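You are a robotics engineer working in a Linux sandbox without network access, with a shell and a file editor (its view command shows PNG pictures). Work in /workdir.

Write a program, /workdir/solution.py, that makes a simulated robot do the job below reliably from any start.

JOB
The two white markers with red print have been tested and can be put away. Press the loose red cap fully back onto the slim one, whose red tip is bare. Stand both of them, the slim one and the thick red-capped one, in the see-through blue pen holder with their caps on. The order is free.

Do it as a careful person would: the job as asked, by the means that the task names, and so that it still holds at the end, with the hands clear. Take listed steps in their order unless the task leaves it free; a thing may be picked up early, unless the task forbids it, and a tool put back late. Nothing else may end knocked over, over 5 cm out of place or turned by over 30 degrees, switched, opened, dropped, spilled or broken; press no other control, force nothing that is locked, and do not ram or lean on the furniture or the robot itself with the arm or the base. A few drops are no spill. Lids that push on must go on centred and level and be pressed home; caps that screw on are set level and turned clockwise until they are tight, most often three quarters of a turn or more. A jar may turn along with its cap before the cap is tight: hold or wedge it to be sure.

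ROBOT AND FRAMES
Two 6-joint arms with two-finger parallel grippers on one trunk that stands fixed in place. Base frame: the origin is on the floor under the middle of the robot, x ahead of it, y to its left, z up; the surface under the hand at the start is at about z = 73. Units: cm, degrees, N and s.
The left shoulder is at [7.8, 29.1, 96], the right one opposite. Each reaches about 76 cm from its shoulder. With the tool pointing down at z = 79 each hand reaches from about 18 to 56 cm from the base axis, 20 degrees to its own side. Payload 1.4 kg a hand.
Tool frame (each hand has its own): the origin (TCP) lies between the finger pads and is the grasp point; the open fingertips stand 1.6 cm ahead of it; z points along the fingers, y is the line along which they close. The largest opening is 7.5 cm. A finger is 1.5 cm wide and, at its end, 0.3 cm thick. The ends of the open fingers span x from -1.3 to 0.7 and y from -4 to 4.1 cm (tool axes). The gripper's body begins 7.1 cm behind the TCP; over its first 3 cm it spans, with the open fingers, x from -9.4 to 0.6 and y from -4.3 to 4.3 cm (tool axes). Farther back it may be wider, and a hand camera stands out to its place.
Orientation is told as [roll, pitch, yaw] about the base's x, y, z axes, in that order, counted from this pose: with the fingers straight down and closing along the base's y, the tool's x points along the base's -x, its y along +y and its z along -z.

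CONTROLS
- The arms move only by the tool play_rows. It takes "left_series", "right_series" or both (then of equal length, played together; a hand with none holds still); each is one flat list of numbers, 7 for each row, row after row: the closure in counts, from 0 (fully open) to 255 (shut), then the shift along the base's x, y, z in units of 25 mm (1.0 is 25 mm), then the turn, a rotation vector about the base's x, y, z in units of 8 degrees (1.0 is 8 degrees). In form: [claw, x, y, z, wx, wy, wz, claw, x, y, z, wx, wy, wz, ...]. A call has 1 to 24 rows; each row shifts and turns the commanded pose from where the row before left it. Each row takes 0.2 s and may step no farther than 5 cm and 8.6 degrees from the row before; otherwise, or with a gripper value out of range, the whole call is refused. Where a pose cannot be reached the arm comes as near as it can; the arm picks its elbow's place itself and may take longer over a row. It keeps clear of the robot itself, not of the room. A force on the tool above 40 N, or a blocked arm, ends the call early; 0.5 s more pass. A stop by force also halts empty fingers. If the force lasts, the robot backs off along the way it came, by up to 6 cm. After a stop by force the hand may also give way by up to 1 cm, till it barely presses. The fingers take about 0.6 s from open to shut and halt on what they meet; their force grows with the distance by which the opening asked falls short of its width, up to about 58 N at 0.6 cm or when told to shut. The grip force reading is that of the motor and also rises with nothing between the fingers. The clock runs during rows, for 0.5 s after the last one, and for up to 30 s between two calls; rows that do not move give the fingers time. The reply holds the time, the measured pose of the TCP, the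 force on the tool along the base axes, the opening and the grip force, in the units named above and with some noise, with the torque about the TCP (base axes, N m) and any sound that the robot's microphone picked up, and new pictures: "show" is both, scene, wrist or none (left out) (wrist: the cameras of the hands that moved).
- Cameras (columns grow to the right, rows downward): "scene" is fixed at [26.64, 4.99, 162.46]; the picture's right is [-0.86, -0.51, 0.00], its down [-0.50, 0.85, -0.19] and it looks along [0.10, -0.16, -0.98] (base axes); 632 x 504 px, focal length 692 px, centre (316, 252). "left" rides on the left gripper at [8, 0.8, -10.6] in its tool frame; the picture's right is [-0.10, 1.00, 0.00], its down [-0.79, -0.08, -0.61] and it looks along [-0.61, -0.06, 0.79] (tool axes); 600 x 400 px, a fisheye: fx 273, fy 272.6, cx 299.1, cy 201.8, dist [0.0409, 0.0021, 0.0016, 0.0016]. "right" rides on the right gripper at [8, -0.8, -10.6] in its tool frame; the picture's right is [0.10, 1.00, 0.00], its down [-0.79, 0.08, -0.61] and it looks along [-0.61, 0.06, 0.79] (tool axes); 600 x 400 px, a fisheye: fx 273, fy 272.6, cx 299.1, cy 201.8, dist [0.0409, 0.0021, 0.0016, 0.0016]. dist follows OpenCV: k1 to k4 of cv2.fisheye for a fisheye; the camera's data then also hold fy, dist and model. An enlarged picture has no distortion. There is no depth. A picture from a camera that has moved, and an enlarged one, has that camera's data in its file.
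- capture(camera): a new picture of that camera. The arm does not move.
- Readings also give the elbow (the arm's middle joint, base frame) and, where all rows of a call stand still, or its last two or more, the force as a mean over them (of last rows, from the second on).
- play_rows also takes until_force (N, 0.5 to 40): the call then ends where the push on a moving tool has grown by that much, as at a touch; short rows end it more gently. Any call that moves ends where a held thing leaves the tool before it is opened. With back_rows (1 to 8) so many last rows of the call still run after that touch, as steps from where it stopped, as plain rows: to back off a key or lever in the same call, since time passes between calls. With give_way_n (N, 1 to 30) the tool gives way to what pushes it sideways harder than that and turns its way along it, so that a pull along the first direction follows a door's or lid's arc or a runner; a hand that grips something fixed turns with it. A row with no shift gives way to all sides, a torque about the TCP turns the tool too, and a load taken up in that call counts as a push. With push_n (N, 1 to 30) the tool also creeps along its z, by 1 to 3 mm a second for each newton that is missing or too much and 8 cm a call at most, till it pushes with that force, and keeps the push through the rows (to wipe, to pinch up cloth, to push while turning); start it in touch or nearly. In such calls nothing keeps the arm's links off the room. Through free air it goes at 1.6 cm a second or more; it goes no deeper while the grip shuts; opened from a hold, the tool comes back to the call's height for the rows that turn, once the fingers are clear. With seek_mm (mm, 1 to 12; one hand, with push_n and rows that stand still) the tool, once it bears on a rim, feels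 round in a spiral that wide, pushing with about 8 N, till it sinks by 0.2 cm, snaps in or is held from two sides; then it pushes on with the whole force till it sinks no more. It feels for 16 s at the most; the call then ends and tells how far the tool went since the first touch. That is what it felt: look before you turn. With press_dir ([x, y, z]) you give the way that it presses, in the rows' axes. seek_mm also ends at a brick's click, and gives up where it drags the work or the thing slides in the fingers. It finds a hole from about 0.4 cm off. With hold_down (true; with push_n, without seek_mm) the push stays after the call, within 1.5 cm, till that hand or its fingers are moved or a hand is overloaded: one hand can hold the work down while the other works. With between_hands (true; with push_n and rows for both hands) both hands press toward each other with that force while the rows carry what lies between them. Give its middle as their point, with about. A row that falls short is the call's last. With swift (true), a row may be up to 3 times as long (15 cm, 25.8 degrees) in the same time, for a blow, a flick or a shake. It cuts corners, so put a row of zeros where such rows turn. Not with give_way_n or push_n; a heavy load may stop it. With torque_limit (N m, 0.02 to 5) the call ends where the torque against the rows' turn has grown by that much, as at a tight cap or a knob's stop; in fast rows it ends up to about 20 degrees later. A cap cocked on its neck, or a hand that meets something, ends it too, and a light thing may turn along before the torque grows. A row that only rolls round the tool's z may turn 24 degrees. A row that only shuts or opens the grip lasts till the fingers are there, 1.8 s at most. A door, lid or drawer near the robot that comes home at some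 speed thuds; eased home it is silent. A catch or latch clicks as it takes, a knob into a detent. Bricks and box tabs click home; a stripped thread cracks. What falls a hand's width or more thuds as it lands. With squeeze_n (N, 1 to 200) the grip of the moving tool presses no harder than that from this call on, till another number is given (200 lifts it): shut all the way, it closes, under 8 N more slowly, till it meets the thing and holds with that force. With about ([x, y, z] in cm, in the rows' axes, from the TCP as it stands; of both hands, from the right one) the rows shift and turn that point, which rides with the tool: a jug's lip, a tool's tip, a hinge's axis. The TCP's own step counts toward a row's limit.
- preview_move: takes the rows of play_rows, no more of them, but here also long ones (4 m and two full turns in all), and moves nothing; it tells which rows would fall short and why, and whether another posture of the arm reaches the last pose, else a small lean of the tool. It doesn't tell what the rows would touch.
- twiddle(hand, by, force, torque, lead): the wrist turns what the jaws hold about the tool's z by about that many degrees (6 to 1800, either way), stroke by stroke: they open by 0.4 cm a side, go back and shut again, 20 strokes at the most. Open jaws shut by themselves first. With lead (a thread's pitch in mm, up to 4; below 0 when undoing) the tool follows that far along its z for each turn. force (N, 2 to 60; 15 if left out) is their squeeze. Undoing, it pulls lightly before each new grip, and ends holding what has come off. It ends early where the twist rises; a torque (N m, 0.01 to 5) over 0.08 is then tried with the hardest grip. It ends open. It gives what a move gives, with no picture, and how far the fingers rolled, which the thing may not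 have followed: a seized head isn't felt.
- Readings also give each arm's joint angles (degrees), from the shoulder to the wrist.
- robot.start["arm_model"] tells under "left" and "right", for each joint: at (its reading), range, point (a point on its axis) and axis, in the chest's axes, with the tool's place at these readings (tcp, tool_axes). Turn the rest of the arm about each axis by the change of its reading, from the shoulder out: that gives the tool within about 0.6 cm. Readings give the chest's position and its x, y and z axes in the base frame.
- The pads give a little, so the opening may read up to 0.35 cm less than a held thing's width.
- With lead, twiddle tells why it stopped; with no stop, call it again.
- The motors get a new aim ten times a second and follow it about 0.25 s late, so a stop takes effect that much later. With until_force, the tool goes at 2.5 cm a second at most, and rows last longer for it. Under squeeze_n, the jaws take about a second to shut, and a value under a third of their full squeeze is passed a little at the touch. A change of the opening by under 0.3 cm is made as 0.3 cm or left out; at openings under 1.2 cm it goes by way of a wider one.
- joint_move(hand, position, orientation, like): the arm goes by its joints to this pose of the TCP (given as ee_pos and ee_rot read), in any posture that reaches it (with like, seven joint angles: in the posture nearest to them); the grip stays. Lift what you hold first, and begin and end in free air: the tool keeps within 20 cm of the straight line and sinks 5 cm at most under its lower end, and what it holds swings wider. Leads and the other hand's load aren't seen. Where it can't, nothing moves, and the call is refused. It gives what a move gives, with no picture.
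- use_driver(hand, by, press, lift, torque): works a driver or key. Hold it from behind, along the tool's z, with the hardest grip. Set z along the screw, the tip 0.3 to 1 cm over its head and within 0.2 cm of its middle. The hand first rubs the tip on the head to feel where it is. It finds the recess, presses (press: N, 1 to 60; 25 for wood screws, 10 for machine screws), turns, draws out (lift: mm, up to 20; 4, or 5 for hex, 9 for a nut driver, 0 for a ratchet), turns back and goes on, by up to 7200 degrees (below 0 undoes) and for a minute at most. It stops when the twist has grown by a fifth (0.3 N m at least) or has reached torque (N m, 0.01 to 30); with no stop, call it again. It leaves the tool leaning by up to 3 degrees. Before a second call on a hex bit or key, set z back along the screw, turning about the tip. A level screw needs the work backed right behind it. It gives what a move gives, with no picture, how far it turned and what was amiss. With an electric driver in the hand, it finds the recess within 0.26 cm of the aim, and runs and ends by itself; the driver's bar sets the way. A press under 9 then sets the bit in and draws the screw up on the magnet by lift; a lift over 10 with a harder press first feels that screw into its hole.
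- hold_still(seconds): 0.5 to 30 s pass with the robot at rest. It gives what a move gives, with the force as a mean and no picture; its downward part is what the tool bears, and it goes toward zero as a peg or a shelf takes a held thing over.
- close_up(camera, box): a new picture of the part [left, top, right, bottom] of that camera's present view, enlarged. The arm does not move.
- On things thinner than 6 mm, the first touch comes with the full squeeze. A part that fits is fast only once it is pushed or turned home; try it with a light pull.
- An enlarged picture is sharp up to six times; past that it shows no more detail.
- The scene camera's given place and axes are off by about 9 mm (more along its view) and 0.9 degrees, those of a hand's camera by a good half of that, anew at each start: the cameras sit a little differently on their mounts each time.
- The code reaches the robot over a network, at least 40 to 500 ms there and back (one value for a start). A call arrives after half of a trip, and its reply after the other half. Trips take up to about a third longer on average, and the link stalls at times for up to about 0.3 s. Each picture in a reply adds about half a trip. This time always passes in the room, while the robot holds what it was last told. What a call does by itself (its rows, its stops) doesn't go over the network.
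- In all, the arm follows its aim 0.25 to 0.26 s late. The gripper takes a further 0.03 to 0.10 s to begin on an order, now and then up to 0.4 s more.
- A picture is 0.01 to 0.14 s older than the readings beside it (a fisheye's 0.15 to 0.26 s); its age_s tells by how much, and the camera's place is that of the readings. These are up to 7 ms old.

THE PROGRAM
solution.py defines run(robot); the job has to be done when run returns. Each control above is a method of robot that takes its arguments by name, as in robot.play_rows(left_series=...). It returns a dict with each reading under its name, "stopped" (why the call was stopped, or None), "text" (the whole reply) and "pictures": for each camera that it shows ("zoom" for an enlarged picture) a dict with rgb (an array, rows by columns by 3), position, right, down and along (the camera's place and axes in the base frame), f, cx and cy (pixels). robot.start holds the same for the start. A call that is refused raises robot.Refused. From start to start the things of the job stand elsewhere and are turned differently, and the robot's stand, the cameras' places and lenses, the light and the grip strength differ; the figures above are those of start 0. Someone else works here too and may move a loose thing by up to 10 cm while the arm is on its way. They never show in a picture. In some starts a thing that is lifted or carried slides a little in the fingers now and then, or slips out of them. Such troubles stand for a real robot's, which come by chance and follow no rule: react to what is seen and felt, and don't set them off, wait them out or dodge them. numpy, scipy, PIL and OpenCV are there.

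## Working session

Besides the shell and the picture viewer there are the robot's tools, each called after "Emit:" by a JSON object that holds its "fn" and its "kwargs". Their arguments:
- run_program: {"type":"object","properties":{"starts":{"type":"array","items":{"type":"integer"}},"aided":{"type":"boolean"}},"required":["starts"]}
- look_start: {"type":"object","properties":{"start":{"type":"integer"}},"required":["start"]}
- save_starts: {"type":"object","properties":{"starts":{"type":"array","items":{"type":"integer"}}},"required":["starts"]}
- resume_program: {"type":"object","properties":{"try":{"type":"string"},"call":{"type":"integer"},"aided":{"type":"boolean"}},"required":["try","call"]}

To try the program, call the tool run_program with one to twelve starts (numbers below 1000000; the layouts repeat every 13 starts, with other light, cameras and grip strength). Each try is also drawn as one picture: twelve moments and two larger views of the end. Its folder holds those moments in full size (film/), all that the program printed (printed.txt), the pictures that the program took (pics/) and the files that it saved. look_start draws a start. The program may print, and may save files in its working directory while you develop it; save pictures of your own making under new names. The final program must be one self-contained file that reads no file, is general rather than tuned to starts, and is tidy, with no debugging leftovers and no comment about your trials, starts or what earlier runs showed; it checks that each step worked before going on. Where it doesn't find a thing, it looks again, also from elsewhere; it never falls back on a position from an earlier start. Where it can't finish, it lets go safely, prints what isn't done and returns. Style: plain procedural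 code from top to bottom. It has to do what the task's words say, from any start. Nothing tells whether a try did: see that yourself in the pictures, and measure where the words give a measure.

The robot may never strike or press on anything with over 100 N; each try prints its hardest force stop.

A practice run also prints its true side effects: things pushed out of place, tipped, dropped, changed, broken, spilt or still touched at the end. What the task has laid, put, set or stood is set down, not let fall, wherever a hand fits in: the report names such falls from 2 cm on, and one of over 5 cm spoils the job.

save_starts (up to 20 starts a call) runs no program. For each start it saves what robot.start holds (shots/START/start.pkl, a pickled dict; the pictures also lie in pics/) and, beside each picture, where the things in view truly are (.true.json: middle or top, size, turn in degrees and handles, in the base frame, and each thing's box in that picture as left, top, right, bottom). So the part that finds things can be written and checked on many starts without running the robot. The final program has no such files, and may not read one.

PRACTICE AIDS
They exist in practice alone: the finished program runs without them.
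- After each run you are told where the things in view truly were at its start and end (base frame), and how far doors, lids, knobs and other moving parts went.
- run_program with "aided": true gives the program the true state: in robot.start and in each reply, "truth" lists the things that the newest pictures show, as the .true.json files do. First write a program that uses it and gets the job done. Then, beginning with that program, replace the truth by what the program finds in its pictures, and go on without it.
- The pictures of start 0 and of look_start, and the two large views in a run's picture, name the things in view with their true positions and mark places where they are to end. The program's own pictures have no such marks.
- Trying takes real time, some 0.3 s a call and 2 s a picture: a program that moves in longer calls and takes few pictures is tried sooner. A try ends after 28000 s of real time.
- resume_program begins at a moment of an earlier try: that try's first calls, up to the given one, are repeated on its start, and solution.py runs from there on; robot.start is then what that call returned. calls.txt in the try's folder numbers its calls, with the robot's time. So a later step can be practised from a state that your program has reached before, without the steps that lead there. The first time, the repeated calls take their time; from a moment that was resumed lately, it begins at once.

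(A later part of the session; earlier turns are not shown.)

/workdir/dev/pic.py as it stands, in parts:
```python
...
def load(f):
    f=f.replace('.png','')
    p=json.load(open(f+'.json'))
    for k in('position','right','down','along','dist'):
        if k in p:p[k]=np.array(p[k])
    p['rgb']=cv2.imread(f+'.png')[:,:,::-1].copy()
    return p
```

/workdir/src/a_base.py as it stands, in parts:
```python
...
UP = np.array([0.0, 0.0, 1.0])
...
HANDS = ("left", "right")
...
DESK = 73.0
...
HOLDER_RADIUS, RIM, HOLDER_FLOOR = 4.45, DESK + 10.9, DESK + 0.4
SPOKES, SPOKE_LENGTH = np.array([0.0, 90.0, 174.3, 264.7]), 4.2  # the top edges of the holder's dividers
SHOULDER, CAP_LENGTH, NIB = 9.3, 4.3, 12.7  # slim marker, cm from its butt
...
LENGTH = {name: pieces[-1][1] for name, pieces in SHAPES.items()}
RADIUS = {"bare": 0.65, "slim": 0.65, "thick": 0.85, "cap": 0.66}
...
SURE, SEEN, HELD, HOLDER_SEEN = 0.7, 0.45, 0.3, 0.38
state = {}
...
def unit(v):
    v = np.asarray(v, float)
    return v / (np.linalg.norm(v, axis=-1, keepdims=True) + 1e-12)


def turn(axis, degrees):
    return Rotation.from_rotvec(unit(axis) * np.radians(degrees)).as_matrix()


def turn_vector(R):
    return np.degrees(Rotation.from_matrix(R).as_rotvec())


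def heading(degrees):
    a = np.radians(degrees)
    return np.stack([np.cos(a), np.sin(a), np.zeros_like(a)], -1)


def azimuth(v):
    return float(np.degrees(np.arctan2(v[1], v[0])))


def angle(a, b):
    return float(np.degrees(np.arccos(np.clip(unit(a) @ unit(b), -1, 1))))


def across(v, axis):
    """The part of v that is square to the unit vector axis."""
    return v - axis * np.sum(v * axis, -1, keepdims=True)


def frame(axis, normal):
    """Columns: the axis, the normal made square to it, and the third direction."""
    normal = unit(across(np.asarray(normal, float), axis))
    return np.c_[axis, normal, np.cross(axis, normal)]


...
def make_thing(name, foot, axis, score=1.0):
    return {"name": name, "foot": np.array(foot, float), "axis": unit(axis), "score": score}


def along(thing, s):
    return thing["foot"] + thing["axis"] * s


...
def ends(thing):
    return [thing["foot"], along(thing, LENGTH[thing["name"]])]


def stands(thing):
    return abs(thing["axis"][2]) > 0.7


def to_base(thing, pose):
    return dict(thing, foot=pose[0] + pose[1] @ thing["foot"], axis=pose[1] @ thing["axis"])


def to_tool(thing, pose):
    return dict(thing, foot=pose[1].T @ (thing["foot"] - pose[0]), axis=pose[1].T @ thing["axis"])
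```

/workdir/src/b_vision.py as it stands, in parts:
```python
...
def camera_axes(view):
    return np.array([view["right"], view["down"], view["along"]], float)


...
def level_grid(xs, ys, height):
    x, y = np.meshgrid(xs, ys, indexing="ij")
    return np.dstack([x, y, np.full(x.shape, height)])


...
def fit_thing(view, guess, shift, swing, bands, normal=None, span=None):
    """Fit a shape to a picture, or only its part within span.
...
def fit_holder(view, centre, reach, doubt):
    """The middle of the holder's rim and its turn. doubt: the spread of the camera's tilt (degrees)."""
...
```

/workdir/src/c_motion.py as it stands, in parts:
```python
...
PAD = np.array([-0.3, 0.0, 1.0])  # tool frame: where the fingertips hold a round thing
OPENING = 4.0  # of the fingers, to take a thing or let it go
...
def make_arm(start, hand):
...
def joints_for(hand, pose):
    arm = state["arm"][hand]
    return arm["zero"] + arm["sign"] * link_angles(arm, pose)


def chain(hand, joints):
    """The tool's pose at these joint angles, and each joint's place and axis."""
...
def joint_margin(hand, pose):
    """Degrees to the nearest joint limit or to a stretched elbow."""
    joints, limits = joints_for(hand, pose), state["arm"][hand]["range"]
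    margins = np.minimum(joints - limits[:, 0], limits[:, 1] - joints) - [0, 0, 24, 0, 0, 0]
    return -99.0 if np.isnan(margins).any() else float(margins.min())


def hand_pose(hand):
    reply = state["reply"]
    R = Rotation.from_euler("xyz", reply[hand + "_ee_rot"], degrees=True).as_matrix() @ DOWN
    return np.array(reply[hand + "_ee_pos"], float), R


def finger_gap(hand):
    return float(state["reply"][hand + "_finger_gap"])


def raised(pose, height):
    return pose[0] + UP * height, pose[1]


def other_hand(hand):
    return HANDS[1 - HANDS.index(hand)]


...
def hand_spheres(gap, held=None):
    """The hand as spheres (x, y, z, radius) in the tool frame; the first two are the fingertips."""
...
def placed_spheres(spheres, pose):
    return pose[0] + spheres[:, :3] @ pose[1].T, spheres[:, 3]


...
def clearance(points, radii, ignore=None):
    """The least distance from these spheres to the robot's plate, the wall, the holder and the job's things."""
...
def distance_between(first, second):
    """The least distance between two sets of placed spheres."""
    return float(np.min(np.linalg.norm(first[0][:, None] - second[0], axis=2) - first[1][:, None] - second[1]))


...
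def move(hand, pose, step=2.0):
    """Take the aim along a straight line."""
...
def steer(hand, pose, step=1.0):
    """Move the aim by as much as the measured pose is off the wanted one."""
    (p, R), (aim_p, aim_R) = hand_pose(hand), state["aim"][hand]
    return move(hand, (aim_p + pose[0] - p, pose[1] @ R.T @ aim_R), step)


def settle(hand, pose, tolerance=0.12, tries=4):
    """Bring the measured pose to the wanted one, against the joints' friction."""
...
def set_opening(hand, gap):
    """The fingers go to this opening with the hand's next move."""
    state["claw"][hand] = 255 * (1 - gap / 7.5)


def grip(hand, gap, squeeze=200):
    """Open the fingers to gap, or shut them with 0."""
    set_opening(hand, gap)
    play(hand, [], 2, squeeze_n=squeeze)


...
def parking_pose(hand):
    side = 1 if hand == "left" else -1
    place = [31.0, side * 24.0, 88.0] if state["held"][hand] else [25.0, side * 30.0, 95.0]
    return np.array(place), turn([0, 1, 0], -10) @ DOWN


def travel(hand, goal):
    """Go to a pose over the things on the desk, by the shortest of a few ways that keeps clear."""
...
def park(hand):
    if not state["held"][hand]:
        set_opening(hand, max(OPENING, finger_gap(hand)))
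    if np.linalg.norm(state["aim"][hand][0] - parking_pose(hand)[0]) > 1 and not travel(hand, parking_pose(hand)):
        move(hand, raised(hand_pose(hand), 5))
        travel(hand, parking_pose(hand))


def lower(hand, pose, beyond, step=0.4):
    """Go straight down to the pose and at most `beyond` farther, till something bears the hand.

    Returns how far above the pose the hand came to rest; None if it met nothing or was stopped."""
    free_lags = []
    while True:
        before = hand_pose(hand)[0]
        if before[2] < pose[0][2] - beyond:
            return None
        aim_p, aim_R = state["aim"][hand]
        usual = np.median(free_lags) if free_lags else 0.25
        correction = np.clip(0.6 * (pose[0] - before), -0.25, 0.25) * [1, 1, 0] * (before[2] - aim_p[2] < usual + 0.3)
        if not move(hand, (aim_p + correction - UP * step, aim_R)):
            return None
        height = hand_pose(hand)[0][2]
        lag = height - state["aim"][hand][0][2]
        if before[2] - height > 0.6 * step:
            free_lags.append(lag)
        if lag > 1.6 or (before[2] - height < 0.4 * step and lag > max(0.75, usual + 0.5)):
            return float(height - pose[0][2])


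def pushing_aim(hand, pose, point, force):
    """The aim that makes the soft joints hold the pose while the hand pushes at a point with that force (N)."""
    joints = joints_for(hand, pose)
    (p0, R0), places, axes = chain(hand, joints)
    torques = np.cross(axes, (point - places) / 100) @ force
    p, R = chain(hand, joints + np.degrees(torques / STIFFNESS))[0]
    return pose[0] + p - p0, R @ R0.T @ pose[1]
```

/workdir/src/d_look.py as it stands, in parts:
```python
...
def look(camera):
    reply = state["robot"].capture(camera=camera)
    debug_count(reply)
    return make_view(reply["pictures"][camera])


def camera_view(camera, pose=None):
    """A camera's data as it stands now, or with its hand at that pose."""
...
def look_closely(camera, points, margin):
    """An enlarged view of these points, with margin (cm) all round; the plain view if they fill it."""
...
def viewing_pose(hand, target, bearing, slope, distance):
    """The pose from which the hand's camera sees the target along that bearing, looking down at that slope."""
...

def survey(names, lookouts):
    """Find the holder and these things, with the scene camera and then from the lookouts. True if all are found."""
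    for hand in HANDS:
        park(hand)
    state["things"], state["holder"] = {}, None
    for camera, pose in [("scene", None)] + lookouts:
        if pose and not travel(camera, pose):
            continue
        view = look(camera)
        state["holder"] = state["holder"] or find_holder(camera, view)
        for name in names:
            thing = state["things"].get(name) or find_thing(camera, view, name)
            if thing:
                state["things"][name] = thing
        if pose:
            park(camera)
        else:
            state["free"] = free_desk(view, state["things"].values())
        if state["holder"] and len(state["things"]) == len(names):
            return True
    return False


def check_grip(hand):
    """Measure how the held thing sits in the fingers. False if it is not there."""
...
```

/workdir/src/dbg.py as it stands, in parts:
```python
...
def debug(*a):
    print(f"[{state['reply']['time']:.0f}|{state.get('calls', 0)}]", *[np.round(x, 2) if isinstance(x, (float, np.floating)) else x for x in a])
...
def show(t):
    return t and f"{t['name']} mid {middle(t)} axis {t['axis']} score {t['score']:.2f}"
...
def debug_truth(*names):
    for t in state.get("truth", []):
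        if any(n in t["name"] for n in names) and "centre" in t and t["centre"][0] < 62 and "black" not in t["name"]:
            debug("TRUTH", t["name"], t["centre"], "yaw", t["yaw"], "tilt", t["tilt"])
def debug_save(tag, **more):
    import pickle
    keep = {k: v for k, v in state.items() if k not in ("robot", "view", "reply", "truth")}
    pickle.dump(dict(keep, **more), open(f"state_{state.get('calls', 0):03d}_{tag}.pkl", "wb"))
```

```bash
cd /workdir && cat > src/e_plan.py <<'EOF'


# ---------------------------------------------------------------- choosing grips and places

def grip_at(name, s, slope):
    """A thing in the tool frame, pinched at s, its axis turned by slope from the tool's x toward the wrist."""
    axis = np.array([np.cos(np.radians(slope)), 0.0, -np.sin(np.radians(slope))])
    return make_thing(name, PAD - s * axis, axis)


def placing_pose(held, foot, axis, side):
    """The tool's pose that puts the held thing there, with the fingers closing along side."""
    R = frame(axis, side) @ frame(held["axis"], [0, 1, 0]).T
    return foot - R @ held["foot"], R


def closing_sides(held, thing):
    """Directions in which the fingers may close on a thing on the desk, each with a cost."""
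    if stands(thing):
        return [(0.0, side) for side in heading(np.arange(0, 360, 10.0))]
    level = np.cross(thing["axis"], UP) * np.sign(held["axis"][0])
    return [(abs(roll) / 25, turn(thing["axis"], roll) @ level) for roll in (0, -10, 10)]


def free_room(points):
    """The least distance from these points to where the desk is not bare."""
    cells = np.clip((2 * np.array(points)[:, :2] + [0, 100]).astype(int), 0, np.array(state["free"].shape) - 1)
    return float(state["free"][cells[:, 0], cells[:, 1]].min())


def risk(hand, pose, rise, spheres, ignore=None):
    """How cramped the hand is at the pose, and its joints up to `rise` over it; infinite where it cannot be."""
    joints = joint_margin(hand, pose)
    if joints < 2:
        return np.inf
    points, radii = placed_spheres(spheres, pose)
    margins = np.array([(min(joints, joint_margin(hand, raised(pose, rise))) - 2) / 5,
                        (clearance(points, radii, ignore) - 0.2) / 0.8,
                        (np.min((points[:, 2] - radii)[6:]) - DESK - 0.2) / 0.8])
    return float(np.exp(-margins).sum()) if margins.min() > 0 else np.inf


def cheapest(options):
    """The option whose first item, its cost, is least; None if there is no feasible one."""
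    return min((option for option in options if option[0] < np.inf), key=lambda option: option[0], default=None)


def best_grasp(thing, grips):
    """Of the grips (cost, hand, thing in the tool frame), the easiest here: cost, hand, grip and closing side."""
    spheres, options = hand_spheres(OPENING), []
    for later, hand, held in grips:
        for extra, side in closing_sides(held, thing):
            pose = placing_pose(held, thing["foot"], thing["axis"], side)
            cost = later + extra + risk(hand, pose, 7, spheres, thing["name"])
            if cost < np.inf:
                options.append((cost + 0.5 * np.exp(-free_room(placed_spheres(spheres[:2], pose)[0])), hand, held, side))
    return cheapest(options)


def best_place(hand, grips):
    """Where to put the held thing down so that it can be taken with one of the grips: cost and tool pose."""
    held, spheres, options = state["held"][hand], hand_spheres(OPENING), []
    name, standing = held["name"], abs(held["axis"][2]) > 0.85
    for centre in level_grid(np.arange(29, 47, 4.0), np.arange(-18, 19, 4.0), DESK).reshape(-1, 3):
        for axis in [UP] if standing else heading(np.arange(0, 360, 30.0)):
            thing = make_thing(name, centre if standing else centre + RADIUS[name] * UP - axis * LENGTH[name] / 2, axis)
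            points = np.linspace(*ends(thing), 6)
            room = min(free_room(points) + 1, clearance(points, np.zeros(6)))
            for extra, side in closing_sides(held, thing)[::3] * (room > 1):
                pose = placing_pose(held, thing["foot"], axis, side)
                cost = risk(hand, pose, 5, spheres) + 2 * np.exp(1 - room / 1.5)
                options.append((cost + np.linalg.norm(pose[0] - hand_pose(hand)[0]) / 200, pose, thing))
    ranked = []
    for cost, pose, thing in sorted((o for o in options if o[0] < np.inf), key=lambda option: option[0])[:120]:
        again = best_grasp(thing, grips)
        ranked.append((cost + (again[0] if again else 5 + angle(thing["axis"], [0, -1, 0]) / 30), pose))
    return cheapest(ranked)


def compartments(holder):
    """Offsets from the holder's axis to the middle of each of its empty compartments."""
    offsets = 2.46 * heading(holder["spin"] + (SPOKES + np.r_[SPOKES[1:], 360]) / 2)
    return [o for o in offsets if all(np.linalg.norm(o - used) > 1.8 for used in state["stored"].values())]


def best_insertion(hand, held):
    """How to stand the held marker in the holder: cost, the compartment's offset and the closing side."""
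    spheres, options = hand_spheres(OPENING - 1), []
    for offset in compartments(state["holder"]):
        foot = state["holder"]["top"] + offset - (RIM - HOLDER_FLOOR) * UP
        for side in heading(np.arange(0, 360, 10.0)):
            pose = placing_pose(held, foot, UP, side)
            cost = risk(hand, pose, 17, spheres)
            if cost < np.inf:
                cost += 0.5 * risk(hand, (pose[0] - 5 * pose[1][:, 2], pose[1]), 4, spheres)
                options.append((cost + 0.03 * (2.46 - offset @ pose[1][:, 2]) * (not state["stored"]), offset, side))
    return cheapest(options)


def storing_grips(name):
    """Grips by the cap's end that let a hand stand the marker in the holder."""
    grips = [(hand, grip_at(name, LENGTH[name] - 1.4, slope)) for hand in HANDS for slope in (156, 164, 172)]
    plans = [best_insertion(hand, held) for hand, held in grips]
    return [(plan[0], *grip) for plan, grip in zip(plans, grips) if plan]


def arm_spheres(hand, pose, gap, held=None):
    """The hand at a pose and, with ample girth, its forearm."""
    points, radii = placed_spheres(hand_spheres(gap, held), pose)
    places = chain(hand, joints_for(hand, pose))[1]
    return np.r_[points, np.linspace(places[2], places[3], 4)], np.r_[radii, [8.0] * 4]


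def best_lookout(hand, working_pose):
    """From where the hand's camera watches the other hand work over the holder: cost and tool pose."""
    worker, spheres, options = other_hand(hand), hand_spheres(7.5), []
    busy = arm_spheres(worker, working_pose, OPENING, state["held"][worker])
    ahead = unit(across(working_pose[1][:, 2], UP))
    for bearing in np.arange(-110, 111, 10.0):
        for slope in (30, 38, 46):
            for distance in (26, 30, 34, 40):
                pose = viewing_pose(hand, state["holder"]["top"], bearing, slope, distance)
                cost = risk(hand, pose, 0, spheres)
                if cost < np.inf:
                    room = distance_between(arm_spheres(hand, pose, 7.5), busy)
                    cost += np.exp((3 - room) / 1.5) + (heading(bearing) @ ahead) ** 2 + distance / 30 + abs(slope - 38) / 60
                    options.append((cost if room > 3 else np.inf, pose))
    return cheapest(options)


def best_capping():
    """Where the right hand stands the marker and how the left brings the cap: cost, spot and both closing sides."""
    marker, cap = state["held"]["right"], state["held"]["left"]
    spheres, options = hand_spheres(1.2), []
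    cap_sides = np.arange(-55, -29, 5.0) if abs(cap["axis"][2]) > 0.85 else np.arange(135, 180, 5.0)
    for spot in level_grid(np.arange(27, 40, 2.0), np.arange(-8, 11, 2.0), DESK).reshape(-1, 3):
        for marker_side in heading(np.arange(18, 31, 4.0)):
            below = placing_pose(marker, spot, UP, marker_side)
            cost = risk("right", below, 4, spheres) + np.exp(1.5 - free_room([spot]))
            cost += 0.5 * np.exp(-free_room([below[0] + below[1] @ [-9.4, 0, -7.1]]) / 2)
            for cap_side in heading(cap_sides) if cost < np.inf else []:
                above = placing_pose(cap, spot + SHOULDER * UP, UP, cap_side)
                room = distance_between(placed_spheres(spheres, below), placed_spheres(spheres, above))
                options.append((cost + risk("left", above, 8, spheres) + 2 * np.exp(-room), spot, marker_side, cap_side))
    return cheapest(options)
EOF
cat > src/f_job.py <<'EOF'


# ---------------------------------------------------------------- taking and putting down

def pick(hand, held, side):
    """Take a thing off the desk with that grip, guided by the hand's camera."""
    name = held["name"]
    thing = state["things"][name]
    set_opening(hand, OPENING)
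    if not travel(hand, raised(placing_pose(held, thing["foot"], thing["axis"], side), 7)):
        return False
    for spread, bands in [(1.3, [0.9, 0.5, 0.25, 0.12]), (0.4, [0.4, 0.2, 0.1, 0.06])]:
        view = look_closely(hand, ends(thing), 2.5 + 2 * spread)
        thing = fit_thing(view, thing, [spread, spread, 0.6] if not stands(thing) else [0.6, spread, spread],
                          [3, 3] if stands(thing) else [2 + 2 * spread, 2], bands)
        debug("   pick", show(thing), "at", hand_pose(hand)[0])
        if thing["score"] < SEEN:
            return False
        pose = placing_pose(held, thing["foot"], thing["axis"], side)
        if not steer(hand, raised(pose, 3 if spread > 1 else 1.5), 1.5):
            return False
    if not settle(hand, raised(pose, 1.5), 0.25, 2):
        return False
    if stands(thing):
        arrived = steer(hand, pose) and settle(hand, pose, 0.2, 2)
        grip(hand, 0 if arrived else OPENING, 20)
    else:
        height = lower(hand, pose, 1.3)
        debug("   touch", height)
        arrived = height is not None and height < 1.0
        arrived = arrived and move(hand, raised(state["aim"][hand], 0.3))
    if arrived:
        grip(hand, 0)
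    debug("   gap", finger_gap(hand))
    if not arrived or abs(finger_gap(hand) - 2 * RADIUS[name] + 0.1) > 0.35:
        grip(hand, OPENING)
        move(hand, raised(hand_pose(hand), 5))
        return False
    del state["things"][name]
    state["held"][hand] = held
    move(hand, raised(hand_pose(hand), 4.5), 1.5)
    if state["held"][hand] and not check_grip(hand):
        set_down(hand, pose)
    return state["held"][hand] is not None


def set_down(hand, pose):
    """From just above the pose, lower the held thing till the desk bears it, let go and rise."""
    steer(hand, raised(pose, 1.8))
    height = lower(hand, pose, 1.5)
    debug("   set down", height)
    move(hand, raised(state["aim"][hand], 0.4))
    state["held"][hand] = None
    grip(hand, OPENING)
    move(hand, raised(hand_pose(hand), 5), 1.5)


def put_down(hand, grips):
    """Put the held thing on a free part of the desk, if possible where one of the grips can take it."""
    place = best_place(hand, grips)
    debug("put down", place and place[0])
    if place and travel(hand, raised(place[1], 4)):
        set_down(hand, place[1])
    return not state["held"][hand]


def take(name, grips):
    """Take the thing with one of the grips. Where none can reach it, lay it better for the next attempt."""
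    thing = state["things"][name]
    grasp = best_grasp(thing, grips)
    debug("take", name, grasp)
    if grasp:
        return pick(*grasp[1:])
    holds = [(2.9, 100), (2.9, 112)] if stands(thing) else [(LENGTH[name] * part, slope) for part in (0.35, 0.5, 0.65)
                                                           for slope in (-15, 0, 20, 160, 180, 195)]
    grasp = best_grasp(thing, [(0.0, hand, grip_at(name, *hold)) for hand in HANDS if not state["held"][hand] for hold in holds])
    debug("stage", name, grasp)
    if grasp and pick(*grasp[1:]):
        put_down(grasp[1], grips)
    return False


def lookouts():
    """Poses from which the hands' cameras see the working part of the desk."""
    return [(hand, viewing_pose(hand, np.array([x, y, DESK]), bearing, 60, 32))
            for hand, x, y, bearing in [("right", 46, -12, 20), ("left", 46, 8, -25), ("right", 56, -8, 25), ("left", 54, 18, -10)]]


def holding(name):
    """The hand that holds the thing, if any."""
    return next((hand for hand in HANDS if state["held"][hand] and state["held"][hand]["name"] == name), None)


def find_again(wanted):
    """Survey the desk for all that should lie on it. True if the holder and the wanted things are known."""
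    names = [name for name in ("thick", "slim") if name not in state["stored"] and (name == "thick" or state["capped"])]
    names += [] if state["capped"] else ["bare", "cap"]
    survey([name for name in names if not holding(name)], [name for name in wanted if not holding(name)])
    debug("SURVEY", state["holder"] and state["holder"]["top"], [show(t) for t in state["things"].values()])
    debug_truth("red ink", "slim permanent marker cap", "pen holder")
    return state["holder"] is not None and all(name in state["things"] or holding(name) for name in wanted)


# ---------------------------------------------------------------- the cap onto the slim marker

def sight_of_cap(cap, spread):
    """Where the cap is beside the standing marker, by both hands' cameras; None if they do not show it.

    Each camera tells how the two are offset across its line of sight. Returns the marker and the cap."""
    marker = to_base(state["held"]["right"], hand_pose("right"))
    own_cap = to_base(state["held"]["left"], hand_pose("left"))
    tip, bands = (SHOULDER - 0.6, NIB), [0.3, 0.15, 0.08, 0.04]

    first = look_closely("right", [along(marker, 8.5), along(cap, 3)], 1 + 2 * spread)
    normal = np.cross(UP, along(marker, NIB) - first["position"])
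    marker = fit_thing(first, marker, [0.15, 0.15, 0.1], [1.5, 1], bands, normal, tip)
    cap = fit_thing(first, cap, [spread] * 3, [4, 2], [spread] + bands, normal)

    guess = dict(marker, foot=marker["foot"] + own_cap["foot"] - cap["foot"])
    second = look_closely("left", [along(guess, 8.5), along(own_cap, 3)], 1.5)
    normal = np.cross(UP, own_cap["foot"] - second["position"])
    own_cap = fit_thing(second, own_cap, [0.15, 0.15, 0.1], [2, 1], bands, normal)
    guess = fit_thing(second, guess, [0.3, 0.5, 0.1], [0, 0], bands, normal, (11.3, NIB))
    nib_score = guess["score"]
    pivot = along(guess, NIB)
    tilted = fit_thing(second, guess, [0.05, 0.15, 0.1], [3, 0], bands[1:], normal, tip)
    debug("   sight", show(marker), show(cap), show(own_cap), show(guess), show(tilted))
    if min(marker["score"], cap["score"], own_cap["score"]) < SEEN or nib_score < HELD:
        return None

    rows, values, slopes, tilts = [], [], [], []
    for view, mouth, nib, lean in [(first, cap["foot"], along(marker, NIB), cap["axis"] - marker["axis"]),
                                   (second, own_cap["foot"], pivot, own_cap["axis"] - tilted["axis"])]:
        _, upward, sideways = frame(unit((mouth if view is first else nib) - view["position"]), UP).T
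        rows += [sideways, 0.3 * upward]
        values += [sideways @ (mouth - nib), 0.3 * upward @ (mouth - nib)]
        slopes.append(sideways)
        tilts.append(sideways @ lean)
    offset = np.linalg.lstsq(np.array(rows), np.array(values), rcond=None)[0]
    lean = np.linalg.lstsq(np.array(slopes), np.array(tilts) * [1, tilted["score"] > SEEN], rcond=None)[0]
    debug("   offset", offset, "resid", np.array(rows) @ offset - values, "tilts", np.degrees(tilts), "lean", np.degrees(lean))
    return marker, make_thing("cap", along(marker, NIB) + offset, marker["axis"] + lean)


def align_cap(side):
    """Bring the cap's mouth just over the nib. Returns the left tool's pose for the cap home, and the marker."""
    cap = to_base(state["held"]["left"], hand_pose("left"))
    for look_number in range(6):
        sight = sight_of_cap(cap, 0.3 if look_number else 0.8)
        if not sight:
            return None
        marker, cap = sight
        held = to_tool(cap, hand_pose("left"))
        offset = cap["foot"] - along(marker, NIB)
        miss, gap = np.linalg.norm(across(offset, marker["axis"])), offset @ marker["axis"]
        debug("align", look_number, "miss", miss, "gap", gap, "angle", angle(cap["axis"], marker["axis"]))
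        debug_truth("red ink slim permanent marker", "slim permanent marker cap")
        if gap < 1.3 and miss < 0.22 and angle(cap["axis"], marker["axis"]) < 4:
            return placing_pose(held, along(marker, SHOULDER), marker["axis"], side), marker
        pose = placing_pose(held, along(marker, NIB + 0.9), marker["axis"], side)
        if not settle("left", pose, 0.08):
            return None
        cap = to_base(held, hand_pose("left"))
    return None


def slide_cap(home, axis):
    """Lower the cap along the marker's axis till something bears it. Returns how far it is from home."""
    free_lags = []
    for _ in range(20):
        (before, R), (aim_p, aim_R) = hand_pose("left"), state["aim"]["left"]
        correction = np.clip(0.6 * across(home[0] - before, axis), -0.15, 0.15)
        if not move("left", (aim_p + correction - 0.35 * axis, aim_R)):
            return None
        place = hand_pose("left")[0]
        sunk, lag = (before - place) @ axis, (place - state["aim"]["left"][0]) @ axis
        debug("   slide", (place - home[0]) @ axis, across(place - home[0], axis), "lag", lag, "R", hand_pose("right")[0])
        if sunk > 0.2:
            free_lags.append(lag)
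        if sunk < 0.14 and lag > max(0.7, np.median(free_lags or [0.25]) + 0.5):
            break
    return float((hand_pose("left")[0] - home[0]) @ axis)


def press_cap(axis):
    """Push the cap along the marker's axis, harder step by step, and ease off again."""
    start, drift = hand_pose("left"), np.zeros(3)
    mouth = to_base(state["held"]["left"], start)["foot"]
    for force in (8, 14, 20, 26, 32):
        place = hand_pose("left")[0]
        drift += 0.5 * across(start[0] - place, axis)
        sunk = (start[0] - place) @ axis
        pressed = move("left", pushing_aim("left", (start[0] + drift - axis * sunk, start[1]), mouth, -force * axis), 1.0)
        debug("   press", force, hand_pose("left")[0] - start[0], turn_vector(hand_pose("left")[1] @ start[1].T), "F", state["reply"]["left_ft_force"], "R", hand_pose("right")[0])
        debug_truth("red ink slim permanent marker", "slim permanent marker cap")
        if not pressed:
            break
    move("left", (hand_pose("left")[0] * axis @ np.ones(3) * axis + across(start[0], axis), start[1]), 1.0)


def cap_seat(marker):
    """How far from the marker's butt the cap's mouth is, by the right hand's camera."""
    marker = to_base(marker, hand_pose("right"))
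    guess = make_thing("cap", along(marker, SHOULDER + 0.4), marker["axis"])
    view = look_closely("right", [along(marker, 8), along(guess, CAP_LENGTH)], 1)
    normal = np.cross(UP, guess["foot"] - view["position"])
    cap = fit_thing(view, guess, [0.6, 0.1, 0.0], [2, 0], [0.4, 0.2, 0.1, 0.05], normal, (0, 2.2))
    debug("   seat", show(cap), (cap["foot"] - marker["foot"]) @ marker["axis"])
    return (cap["foot"] - marker["foot"]) @ marker["axis"] if cap["score"] > SEEN else np.inf


def cap_marker():
    """One attempt to press the cap onto the slim marker and lay that down."""
    if not find_again(["bare", "cap"]):
        return False
    if not holding("cap"):
        holds = [(2.9, 112), (2.9, 118)] if stands(state["things"]["cap"]) else [(3.0, 20), (3.0, 28)]
        if not take("cap", [(0.3 * i, "left", grip_at("cap", *hold)) for i, hold in enumerate(holds)]):
            return False
        park("left")
    if not holding("bare") and not take("bare", [(0.0, "right", grip_at("bare", 7.5, 20))]):
        return False
    plan = holding("cap") == "left" and holding("bare") == "right" and best_capping()
    debug("capping", plan)
    if not plan:
        return False
    _, spot, marker_side, cap_side = plan

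    if not (travel("right", raised(placing_pose(state["held"]["right"], spot, UP, marker_side), 3)) and check_grip("right")):
        return False
    pose = placing_pose(state["held"]["right"], spot, UP, marker_side)
    height = lower("right", pose, 1.5) if steer("right", raised(pose, 1.5)) else None
    debug("stand", height)
    if height is None or abs(height) > 1.5:
        return False
    over_nib = to_base(state["held"]["right"], hand_pose("right"))["foot"] + (NIB + 2.6) * UP
    if not (travel("left", placing_pose(state["held"]["left"], over_nib, UP, cap_side)) and check_grip("left")):
        return False
    debug_save("align")
    aligned = align_cap(cap_side)
    if aligned:
        home, marker = aligned
        held = to_tool(marker, hand_pose("right"))
        short = slide_cap(home, marker["axis"])
        debug("short", short, cap_seat(held))
        if short is not None and short < 1.4:
            press_cap(marker["axis"])
            state["capped"] = cap_seat(held) < SHOULDER + 0.35
    if not state["capped"]:
        move("left", raised(hand_pose("left"), 6), 1.0)
        return False
    state["held"] = {"left": None, "right": dict(state["held"]["right"], name="slim")}
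    grip("left", OPENING)
    move("left", raised(hand_pose("left"), 5))
    park("left")
    put_down("right", storing_grips("slim"))
    return True


# ---------------------------------------------------------------- a marker into the holder

def sight_of_holder(hand, on_rim):
    """The holder as placed for the hand that carries the marker, seen by the other hand; None if it is not seen."""
    marker, top = to_base(state["held"][hand], hand_pose(hand)), state["holder"]["top"]
    view = look_closely(other_hand(hand), [top, *ends(marker)], 7)
    holder = fit_holder(view, top, 6, 3)
    ray = unit(holder["top"] - view["position"])
    guess = dict(marker, foot=marker["foot"] + holder["top"] - top)
    seen = fit_thing(view, guess, [1.0, 1.5, 1.0], [4, 2], [1.0, 0.5, 0.25, 0.12, 0.08], np.cross(UP, ray))
    debug("   watch", holder, show(seen), "own", show(marker))
    if holder["score"] < HOLDER_SEEN or seen["score"] < SEEN:
        return None
    top = marker["foot"] + holder["top"] - seen["foot"]
    depth = (marker["foot"][2] - top[2]) / ray[2] if on_rim else (RIM - top[2]) * ray[2]
    debug("   holder for hand", top, top + depth * ray, "butt", marker["foot"])
    debug_truth("red ink", "pen holder")
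    return dict(holder, top=top + depth * ray)


def enter_holder(hand, offset, side):
    """Bring the marker's butt through the holder's rim. Returns the compartment's offset; None if it fails."""
    on_rim = False
    for _ in range(7):
        holder = sight_of_holder(hand, on_rim)
        if not holder or np.linalg.norm((holder["top"] - state["holder"]["top"])[:2]) > 4:
            return None
        state["holder"] = holder
        offset = min(compartments(holder), key=lambda other: np.linalg.norm(other - offset))
        pose = placing_pose(state["held"][hand], holder["top"] + offset, UP, side)
        miss = hand_pose(hand)[0] - pose[0]
        debug("enter", "miss", miss, "offset", offset)
        if on_rim and not move(hand, raised(hand_pose(hand), 1.5)):
            return None
        if on_rim or np.linalg.norm(miss[:2]) > 0.6 or miss[2] > 2.2:
            if not (steer(hand, raised(pose, max(miss[2], 1.3))) and settle(hand, raised(pose, 1.3), 0.2, 3)):
                return None
            if not on_rim:
                continue
        height = lower(hand, pose, 1.5, 0.5)
        debug("   rim", height)
        if height is None:
            return None
        if height < -1.5:
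            return offset
        on_rim = True
    return None


def stands_in_holder(camera, name):
    """Does the camera show the marker's cap standing out of its compartment?"""
    top = state["holder"]["top"]
    guess = make_thing(name, top + state["stored"][name] - (RIM - HOLDER_FLOOR) * UP, UP)
    view = look_closely(camera, [top, top + 4 * UP], 7)
    normal = np.cross(UP, top - view["position"])
    fit = fit_thing(view, guess, [1.2, 1.8, 1.0], [8, 5], [0.9, 0.5, 0.25, 0.12], normal, (10.3, LENGTH[name]))
    debug("   in holder", camera, show(fit))
    return fit["score"] > SEEN


def store_marker(name):
    """One attempt to stand a capped marker in the holder."""
    if not find_again([name]):
        return False
    if not holding(name) and not take(name, storing_grips(name)):
        return False
    hand = holding(name)
    watcher = other_hand(hand)
    plan = best_insertion(hand, state["held"][hand])
    debug("insertion", hand, plan)
    if plan:
        _, offset, side = plan
        over = placing_pose(state["held"][hand], state["holder"]["top"] + offset + (5.5 if state["stored"] else 3) * UP, UP, side)
        plan = best_lookout(watcher, over)
        debug("lookout", plan)
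    if not plan:
        put_down(hand, storing_grips(name))
        return False
    set_opening(watcher, 7.5)
    if not (travel(watcher, plan[1]) and travel(hand, over) and check_grip(hand)):
        return False
    debug_save("insert")
    offset = enter_holder(hand, offset, side)
    if offset is None:
        if state["held"][hand]:
            move(hand, (np.r_[hand_pose(hand)[0][:2], over[0][2]], hand_pose(hand)[1]))
        return False

    bottom = placing_pose(state["held"][hand], state["holder"]["top"] + offset - (RIM - HOLDER_FLOOR) * UP, UP, side)
    for height in (6.5, 4, 1.5):
        if not steer(hand, raised(bottom, height)) or hand_pose(hand)[0][2] > bottom[0][2] + height + 0.8:
            break
    height = lower(hand, bottom, 1.5)
    debug("   floor", height)
    if state["held"][hand] and hand_pose(hand)[0][2] > bottom[0][2] + 1.8:
        move(hand, (np.r_[hand_pose(hand)[0][:2], over[0][2]], hand_pose(hand)[1]))
        return False
    move(hand, raised(state["aim"][hand], 0.5))
    state["held"][hand] = None
    state["stored"][name] = offset
    grip(hand, OPENING - 0.8)
    p, R = hand_pose(hand)
    move(hand, (p - 5 * R[:, 2] + UP, R), 1.0)
    if stands_in_holder(watcher, name):
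        return True
    return name not in look_for_strays([name])


def look_for_strays(names):
    """Which of these markers lie on the desk after all? They no longer count as stored."""
    survey(names, [])
    for name in state["things"]:
        state["stored"].pop(name, None)
    return list(state["things"])


# ---------------------------------------------------------------- the job

def begin(robot):
    start = robot.start
    state.clear()
    state.update(robot=robot, reply=start, things={}, holder=None, stored={}, capped=False, free=None,
                 arm={}, aim={}, claw={}, lens={}, held=dict.fromkeys(HANDS))
    for hand in HANDS:
        picture = start["pictures"][hand]
        p, R = state["aim"][hand] = hand_pose(hand)
        state["arm"][hand] = make_arm(start, hand)
        state["claw"][hand] = 0
        state["lens"][hand] = R.T @ (picture["position"] - p), camera_axes(picture) @ R
EOF
python3 - <<'EOF'
s=open('/workdir/src/d_look.py').read()
s=s.replace('''def survey(names, lookouts):
    """Find the holder and these things, with the scene camera and then from the lookouts. True if all are found."""
''','''def survey(names, wanted):
    """Look for the holder and these things with the scene camera; if a wanted one is missing, with the hands' too."""
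''').replace('''[("scene", None)] + lookouts:''','''[("scene", None)] + lookouts():''').replace('''        if state["holder"] and len(state["things"]) == len(names):
            return True
    return False
''','''        if state["holder"] and all(name in state["things"] for name in wanted):
            return
''')
f=open('/workdir/src/f_job.py').read()
i=f.index('def lookouts():'); j=f.index('def holding(name)')
s=s.replace('def survey(names, wanted):', f[i:j]+'def survey(names, wanted):')
f=f[:i]+f[j:]
open('/workdir/src/d_look.py','w').write(s); open('/workdir/src/f_job.py','w').write(f)
c=open('/workdir/src/c_motion.py').read()
c=c.replace('''    Returns how far above the pose the hand came to rest; None if it met nothing or was stopped."""''','''    Returns how far above the pose the hand came to rest; None if the arm was stopped."""''').replace('''        if before[2] < pose[0][2] - beyond:
            return None''','''        if before[2] < pose[0][2] - beyond:
            return float(before[2] - pose[0][2])''')
open('/workdir/src/c_motion.py','w').write(c)
EOF
cat > src/g_run.py <<'EOF'


def run(robot):
    begin(robot)
    for _ in range(3):
        if store_marker("thick"):
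            break
    for _ in range(3):
        if cap_marker():
            break
    for _ in range(3 * state["capped"]):
        if store_marker("slim"):
            break
    for hand in HANDS:
        park(hand)
    look("scene")
EOF
cat > build.sh <<'EOF'
#!/bin/bash
cd /workdir; cat src/a_base.py src/dbg.py src/b_vision.py src/c_motion.py src/d_look.py src/e_plan.py src/f_job.py ${1:-src/g_run.py} > solution.py; python3 -m py_compile solution.py && wc -l solution.py
EOF
chmod +x build.sh; ./build.sh
cat > dev/plan.py <<'EOF'
import sys,pickle,json,time
exec(open('solution.py').read())
class Rb: pass
def setup(n):
    rb=Rb(); rb.start=pickle.load(open(f'shots/{n}/start.pkl','rb')); begin(rb)
    T={}
    for c in ('scene','left','right'):
        for t in json.load(open(f'shots/{n}/pics/000_{c}.true.json'))['things']:
            if 'centre' in t and t['centre'][0]<61 and (t['name']=='pen holder' or t['centre'][0]<52): T[t['name']]=t
    sx,sy,_=T['red ink slim permanent marker']['centre']
    ax=np.array([0,-1.,0])
    state['things']={'bare':make_thing('bare',np.array([sx,sy,73.65])-ax*6.35,ax),'thick':make_thing('thick',np.array([sx,sy+17,73.85])-ax*6.9,ax),'cap':make_thing('cap',[sx-10.1,sy+8.6,73],UP)}
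    state['holder']={'top':np.array(T['pen holder']['centre'])+[0,0,5.5],'spin':T['pen holder']['yaw']+40.}
    state['free']=np.full((160,200),6.0); state['free'][:int(2*(sx-27))]=0
    return sx,sy
if __name__=='__main__':
  for n in [0,1,2,3,4,5,7,8,9,10,11,12]:
    sx,sy=setup(n); t0=time.time()
    print('==',n,sx,sy,state['holder']['top'])
    for name in ('thick','slim'):
        G=storing_grips(name)
        if name=='thick':
            g=best_grasp(state['things'][name],G)
            if not g: print('  NO GRASP',[(round(x[0],2),x[1]) for x in G]); g=(0,)+min(G,key=lambda x:x[0])[1:]+(np.zeros(3),)
        else:
            state['held']['right']=grip_at('slim',7.5,20); pl=best_place('right',G); th=to_base(state['held']['right'],pl[1]); state['held']['right']=None
            g=best_grasp(th,G); print('  place',round(pl[0],2),show(th))
        c,hand,held,side=g
        ins=best_insertion(hand,held); state['held'][hand]=held
        over=placing_pose(held,state['holder']['top']+ins[1]+(5.5 if state['stored'] else 3)*UP,UP,ins[2])
        lo=best_lookout(other_hand(hand),over)
        cv=lo and camera_view(other_hand(hand),lo[1]); d=lo and state['holder']['top']-cv['position']
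        print('  ',name,hand,'cost %.2f'%c,held['axis'],side,'ins %.2f'%ins[0],ins[1],'head %.0f'%azimuth(over[1][:,2]),'margin %.0f'%joint_margin(hand,over),'look',lo and '%.2f az %.0f el %.0f d %.0f'%(lo[0],azimuth(d),angle(d,-UP)*-1+90,np.linalg.norm(d)),'%.1fs'%(time.time()-t0))
        state['held'][hand]=None; state['things'].pop(name,None); state['stored'][name]=ins[1]
        if name=='thick':
            a=best_grasp(state['things']['cap'],[(0,'left',grip_at('cap',2.9,112)),(.3,'left',grip_at('cap',2.9,118))]); del state['things']['cap']
            b=best_grasp(state['things']['bare'],[(0,'right',grip_at('bare',7.5,20))]); del state['things']['bare']
            state['held']={'left':a[2],'right':grip_at('bare',7.5,20)}
            p=best_capping(); state['held']=dict.fromkeys(HANDS)
            print('   cap %.2f %.0f'%(a[0],azimuth(a[3])),'bare',b and round(b[0],2),'capping %.2f'%p[0],p[1],round(azimuth(p[2])),round(azimuth(p[3])),'%.1fs'%(time.time()-t0))
  print([round(joint_margin(h,p)) for h,p in lookouts()],[round(joint_margin(h,parking_pose(h))) for h in HANDS])
EOF
python3 dev/plan.py
```

```text
1420 solution.py
== 0 45.0 -16.6 [55.2 -6.3 83.9]
   thick right cost 0.86 [-0.91  0.   -0.41] [1. 0. 0.] ins 0.18 [2.32 0.81 0.  ] head 10 margin 55 look 1.32 az -80 el 30 d 34 0.2s
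   cap 0.00 30 bare 0.05 capping 0.55 [27. -6. 73.] 30 -35 0.7s
  place 0.5 slim mid [ 37.   -18.    73.65] axis [-0.5   0.87  0.  ] score 1.00
   slim right cost 0.31 [-0.96  0.   -0.28] [-0.87 -0.5   0.  ] ins 0.26 [ 0.92 -2.28  0.  ] head 60 margin 41 look 1.19 az -40 el 30 d 30 1.3s
== 1 50.0 -6.6 [58.8 -1.6 83.9]
   thick left cost 1.26 [-0.99  0.   -0.14] [0.98 0.   0.17] ins 0.31 [ 2.14 -1.21  0.  ] head -30 margin 56 look 1.30 az 60 el 30 d 34 0.3s
   cap 0.00 70 bare 0.65 capping 0.55 [27. -6. 73.] 30 -35 0.7s
  place 0.52 slim mid [33.   -6.   73.65] axis [ 0.5  -0.87 -0.  ] score 1.00
   slim right cost 0.31 [-0.96  0.   -0.28] [0.87 0.5  0.  ] ins 0.25 [-2.25  1.    0.  ] head -0 margin 50 look 1.62 az -70 el 30 d 40 1.4s
== 2 40.0 -6.6 [48.6 -3.  83.9]
   thick left cost 1.30 [-0.99  0.   -0.14] [0.98 0.   0.17] ins 0.32 [ 1.39 -2.03  0.  ] head -70 margin 44 look 1.27 az 30 el 38 d 34 0.3s
   cap 0.00 -30 bare 0.74 capping 0.55 [27. -6. 73.] 30 -35 0.6s
  place 0.52 slim mid [33.   -6.   73.65] axis [ 0.5  -0.87 -0.  ] score 1.00
   slim right cost 0.32 [-0.96  0.   -0.28] [0.87 0.5  0.  ] ins 0.26 [-1.58  1.88  0.  ] head -10 margin 31 look 1.56 az -90 el 30 d 34 1.3s
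== 3 40.0 -11.6 [50.2 -4.5 83.9]
   thick left cost 0.77 [-0.99  0.   -0.14] [1. 0. 0.] ins 0.31 [ 0.06 -2.46  0.  ] head -80 margin 35 look 1.32 az 10 el 30 d 34 0.3s
   cap 0.00 -20 bare 0.15 capping 0.55 [27. -6. 73.] 30 -35 0.6s
  place 0.56 slim mid [37.    6.   73.65] axis [-0.5  -0.87 -0.  ] score 1.00
   slim left cost 0.31 [-0.96  0.   -0.28] [ 0.87 -0.5   0.  ] ins 0.26 [-0.3   2.44  0.  ] head -70 margin 44 look 1.21 az 30 el 30 d 30 1.3s
== 4 50.0 -16.6 [59.8 -9.7 83.9]
   thick right cost 0.97 [-0.91  0.   -0.41] [1. 0. 0.] ins 0.18 [1.32 2.07 0.  ] head 60 margin 45 look 1.32 az -40 el 30 d 34 0.2s
   cap 0.00 50 bare 0.24 capping 0.55 [27. -6. 73.] 30 -35 0.6s
  place 0.51 slim mid [ 41.   -18.    73.65] axis [-0.5   0.87  0.  ] score 1.00
   slim right cost 0.31 [-0.96  0.   -0.28] [-0.87 -0.5   0.  ] ins 0.26 [-1.12 -2.19  0.  ] head 40 margin 47 look 1.21 az -60 el 30 d 30 1.3s
== 5 50.0 -16.6 [60.  -8.1 83.9]
   thick right cost 0.89 [-0.91  0.   -0.41] [1. 0. 0.] ins 0.18 [ 2.39 -0.57  0.  ] head -10 margin 51 look 1.76 az -70 el 30 d 40 0.2s
   cap 0.00 50 bare 0.09 capping 0.55 [27. -6. 73.] 30 -35 0.6s
  place 0.53 slim mid [ 37.   -18.    73.65] axis [-0.5   0.87  0.  ] score 1.00
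   slim right cost 0.31 [-0.96  0.   -0.28] [-0.87 -0.5   0.  ] ins 0.25 [-2.44  0.34  0.  ] head -10 margin 45 look 1.74 az -70 el 30 d 40 1.3s
== 7 45.0 -6.6 [56.1 -1.5 83.9]
   thick left cost 0.57 [-0.99  0.   -0.14] [1. 0. 0.] ins 0.31 [ 2.33 -0.78  0.  ] head -10 margin 54 look 1.36 az 70 el 30 d 34 0.3s
   cap 0.00 -20 bare 0.12 capping 0.55 [27. -6. 73.] 30 -35 0.7s
  place 0.51 slim mid [33.   -6.   73.65] axis [ 0.5  -0.87 -0.  ] score 1.00
   slim right cost 0.31 [-0.96  0.   -0.28] [0.87 0.5  0.  ] ins 0.25 [-2.4   0.55  0.  ] head -10 margin 36 look 1.60 az -80 el 30 d 34 1.4s
== 8 45.0 -16.6 [ 53.9 -10.3  83.9]
   thick right cost 1.59 [-0.91  0.   -0.41] [0.98 0.   0.17] ins 0.18 [1.15 2.17 0.  ] head 60 margin 46 look 1.32 az -40 el 30 d 34 0.2s
   cap 0.00 30 bare 0.58 capping 0.55 [27. -6. 73.] 30 -35 0.6s
  place 0.57 slim mid [ 37.   -18.    73.65] axis [-0.5   0.87  0.  ] score 1.00
   slim right cost 0.34 [-0.91  0.   -0.41] [-0.87 -0.5   0.  ] ins 0.25 [-1.36 -2.05  0.  ] head 50 margin 45 look 1.23 az -50 el 30 d 30 1.3s
== 9 45.0 -11.6 [56.  -3.9 83.9]
   thick left cost 0.84 [-0.99  0.   -0.14] [0.98 0.   0.17] ins 0.31 [2.46 0.06 0.  ] head -0 margin 45 look 1.47 az 70 el 30 d 34 0.3s
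   cap 0.00 30 bare 0.07 capping 0.55 [27. -6. 73.] 30 -35 0.7s
  place 0.52 slim mid [33.   -6.   73.65] axis [ 0.5  -0.87 -0.  ] score 1.00
   slim right cost 0.31 [-0.96  0.   -0.28] [0.87 0.5  0.  ] ins 0.25 [-2.46 -0.05  0.  ] head -10 margin 39 look 1.52 az -80 el 30 d 34 1.3s
== 10 49.0 -17.3 [54.2 -9.3 83.9]
  NO GRASP [(np.float64(0.18), 'left'), (np.float64(0.2), 'left'), (np.float64(0.31), 'left'), (np.float64(0.18), 'right'), (np.float64(0.21), 'right'), (np.float64(0.33), 'right')]
   thick left cost 0.00 [-0.91  0.   -0.41] [0. 0. 0.] ins 0.18 [ 0.57 -2.39  0.  ] head -60 margin 44 look 1.31 az 30 el 30 d 34 0.3s
   cap 0.00 0 bare None capping 0.55 [27. -6. 73.] 30 -35 0.6s
  place 0.55 slim mid [ 37.   -18.    73.65] axis [-0.5   0.87  0.  ] score 1.00
   slim right cost 0.32 [-0.96  0.   -0.28] [-0.87 -0.5   0.  ] ins 0.26 [-2.42 -0.45  0.  ] head -20 margin 32 look 1.68 az -80 el 30 d 34 1.3s
== 11 40.0 -16.6 [ 49.8 -11.6  83.9]
   thick left cost 1.16 [-0.99  0.   -0.14] [0.98 0.   0.17] ins 0.31 [-0.06 -2.46  0.  ] head -80 margin 42 look 1.31 az 10 el 30 d 34 0.3s
   cap 0.00 10 bare 0.47 capping 0.55 [27. -6. 73.] 30 -35 0.5s
  place 0.57 slim mid [ 37.   -18.    73.65] axis [-0.5   0.87  0.  ] score 1.00
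   slim right cost 0.34 [-0.91  0.   -0.41] [-0.87 -0.5   0.  ] ins 0.25 [-2.46 -0.05  0.  ] head -40 margin 23 look 2.33 az -90 el 30 d 34 1.2s
== 12 50.0 -16.6 [ 59.5 -10.8  83.9]
   thick right cost 1.19 [-0.91  0.   -0.41] [0.98 0.   0.17] ins 0.18 [1.34 2.06 0.  ] head 60 margin 44 look 1.32 az -40 el 30 d 34 0.2s
   cap 0.00 40 bare 0.52 capping 0.55 [27. -6. 73.] 30 -35 0.6s
  place 0.52 slim mid [ 41.   -18.    73.65] axis [-0.5   0.87  0.  ] score 1.00
   slim right cost 0.32 [-0.96  0.   -0.28] [-0.87 -0.5   0.  ] ins 0.26 [-1.53 -1.93  0.  ] head 40 margin 45 look 1.22 az -60 el 30 d 30 1.3s
[33, 31, 13, 26] [26, 26]
```

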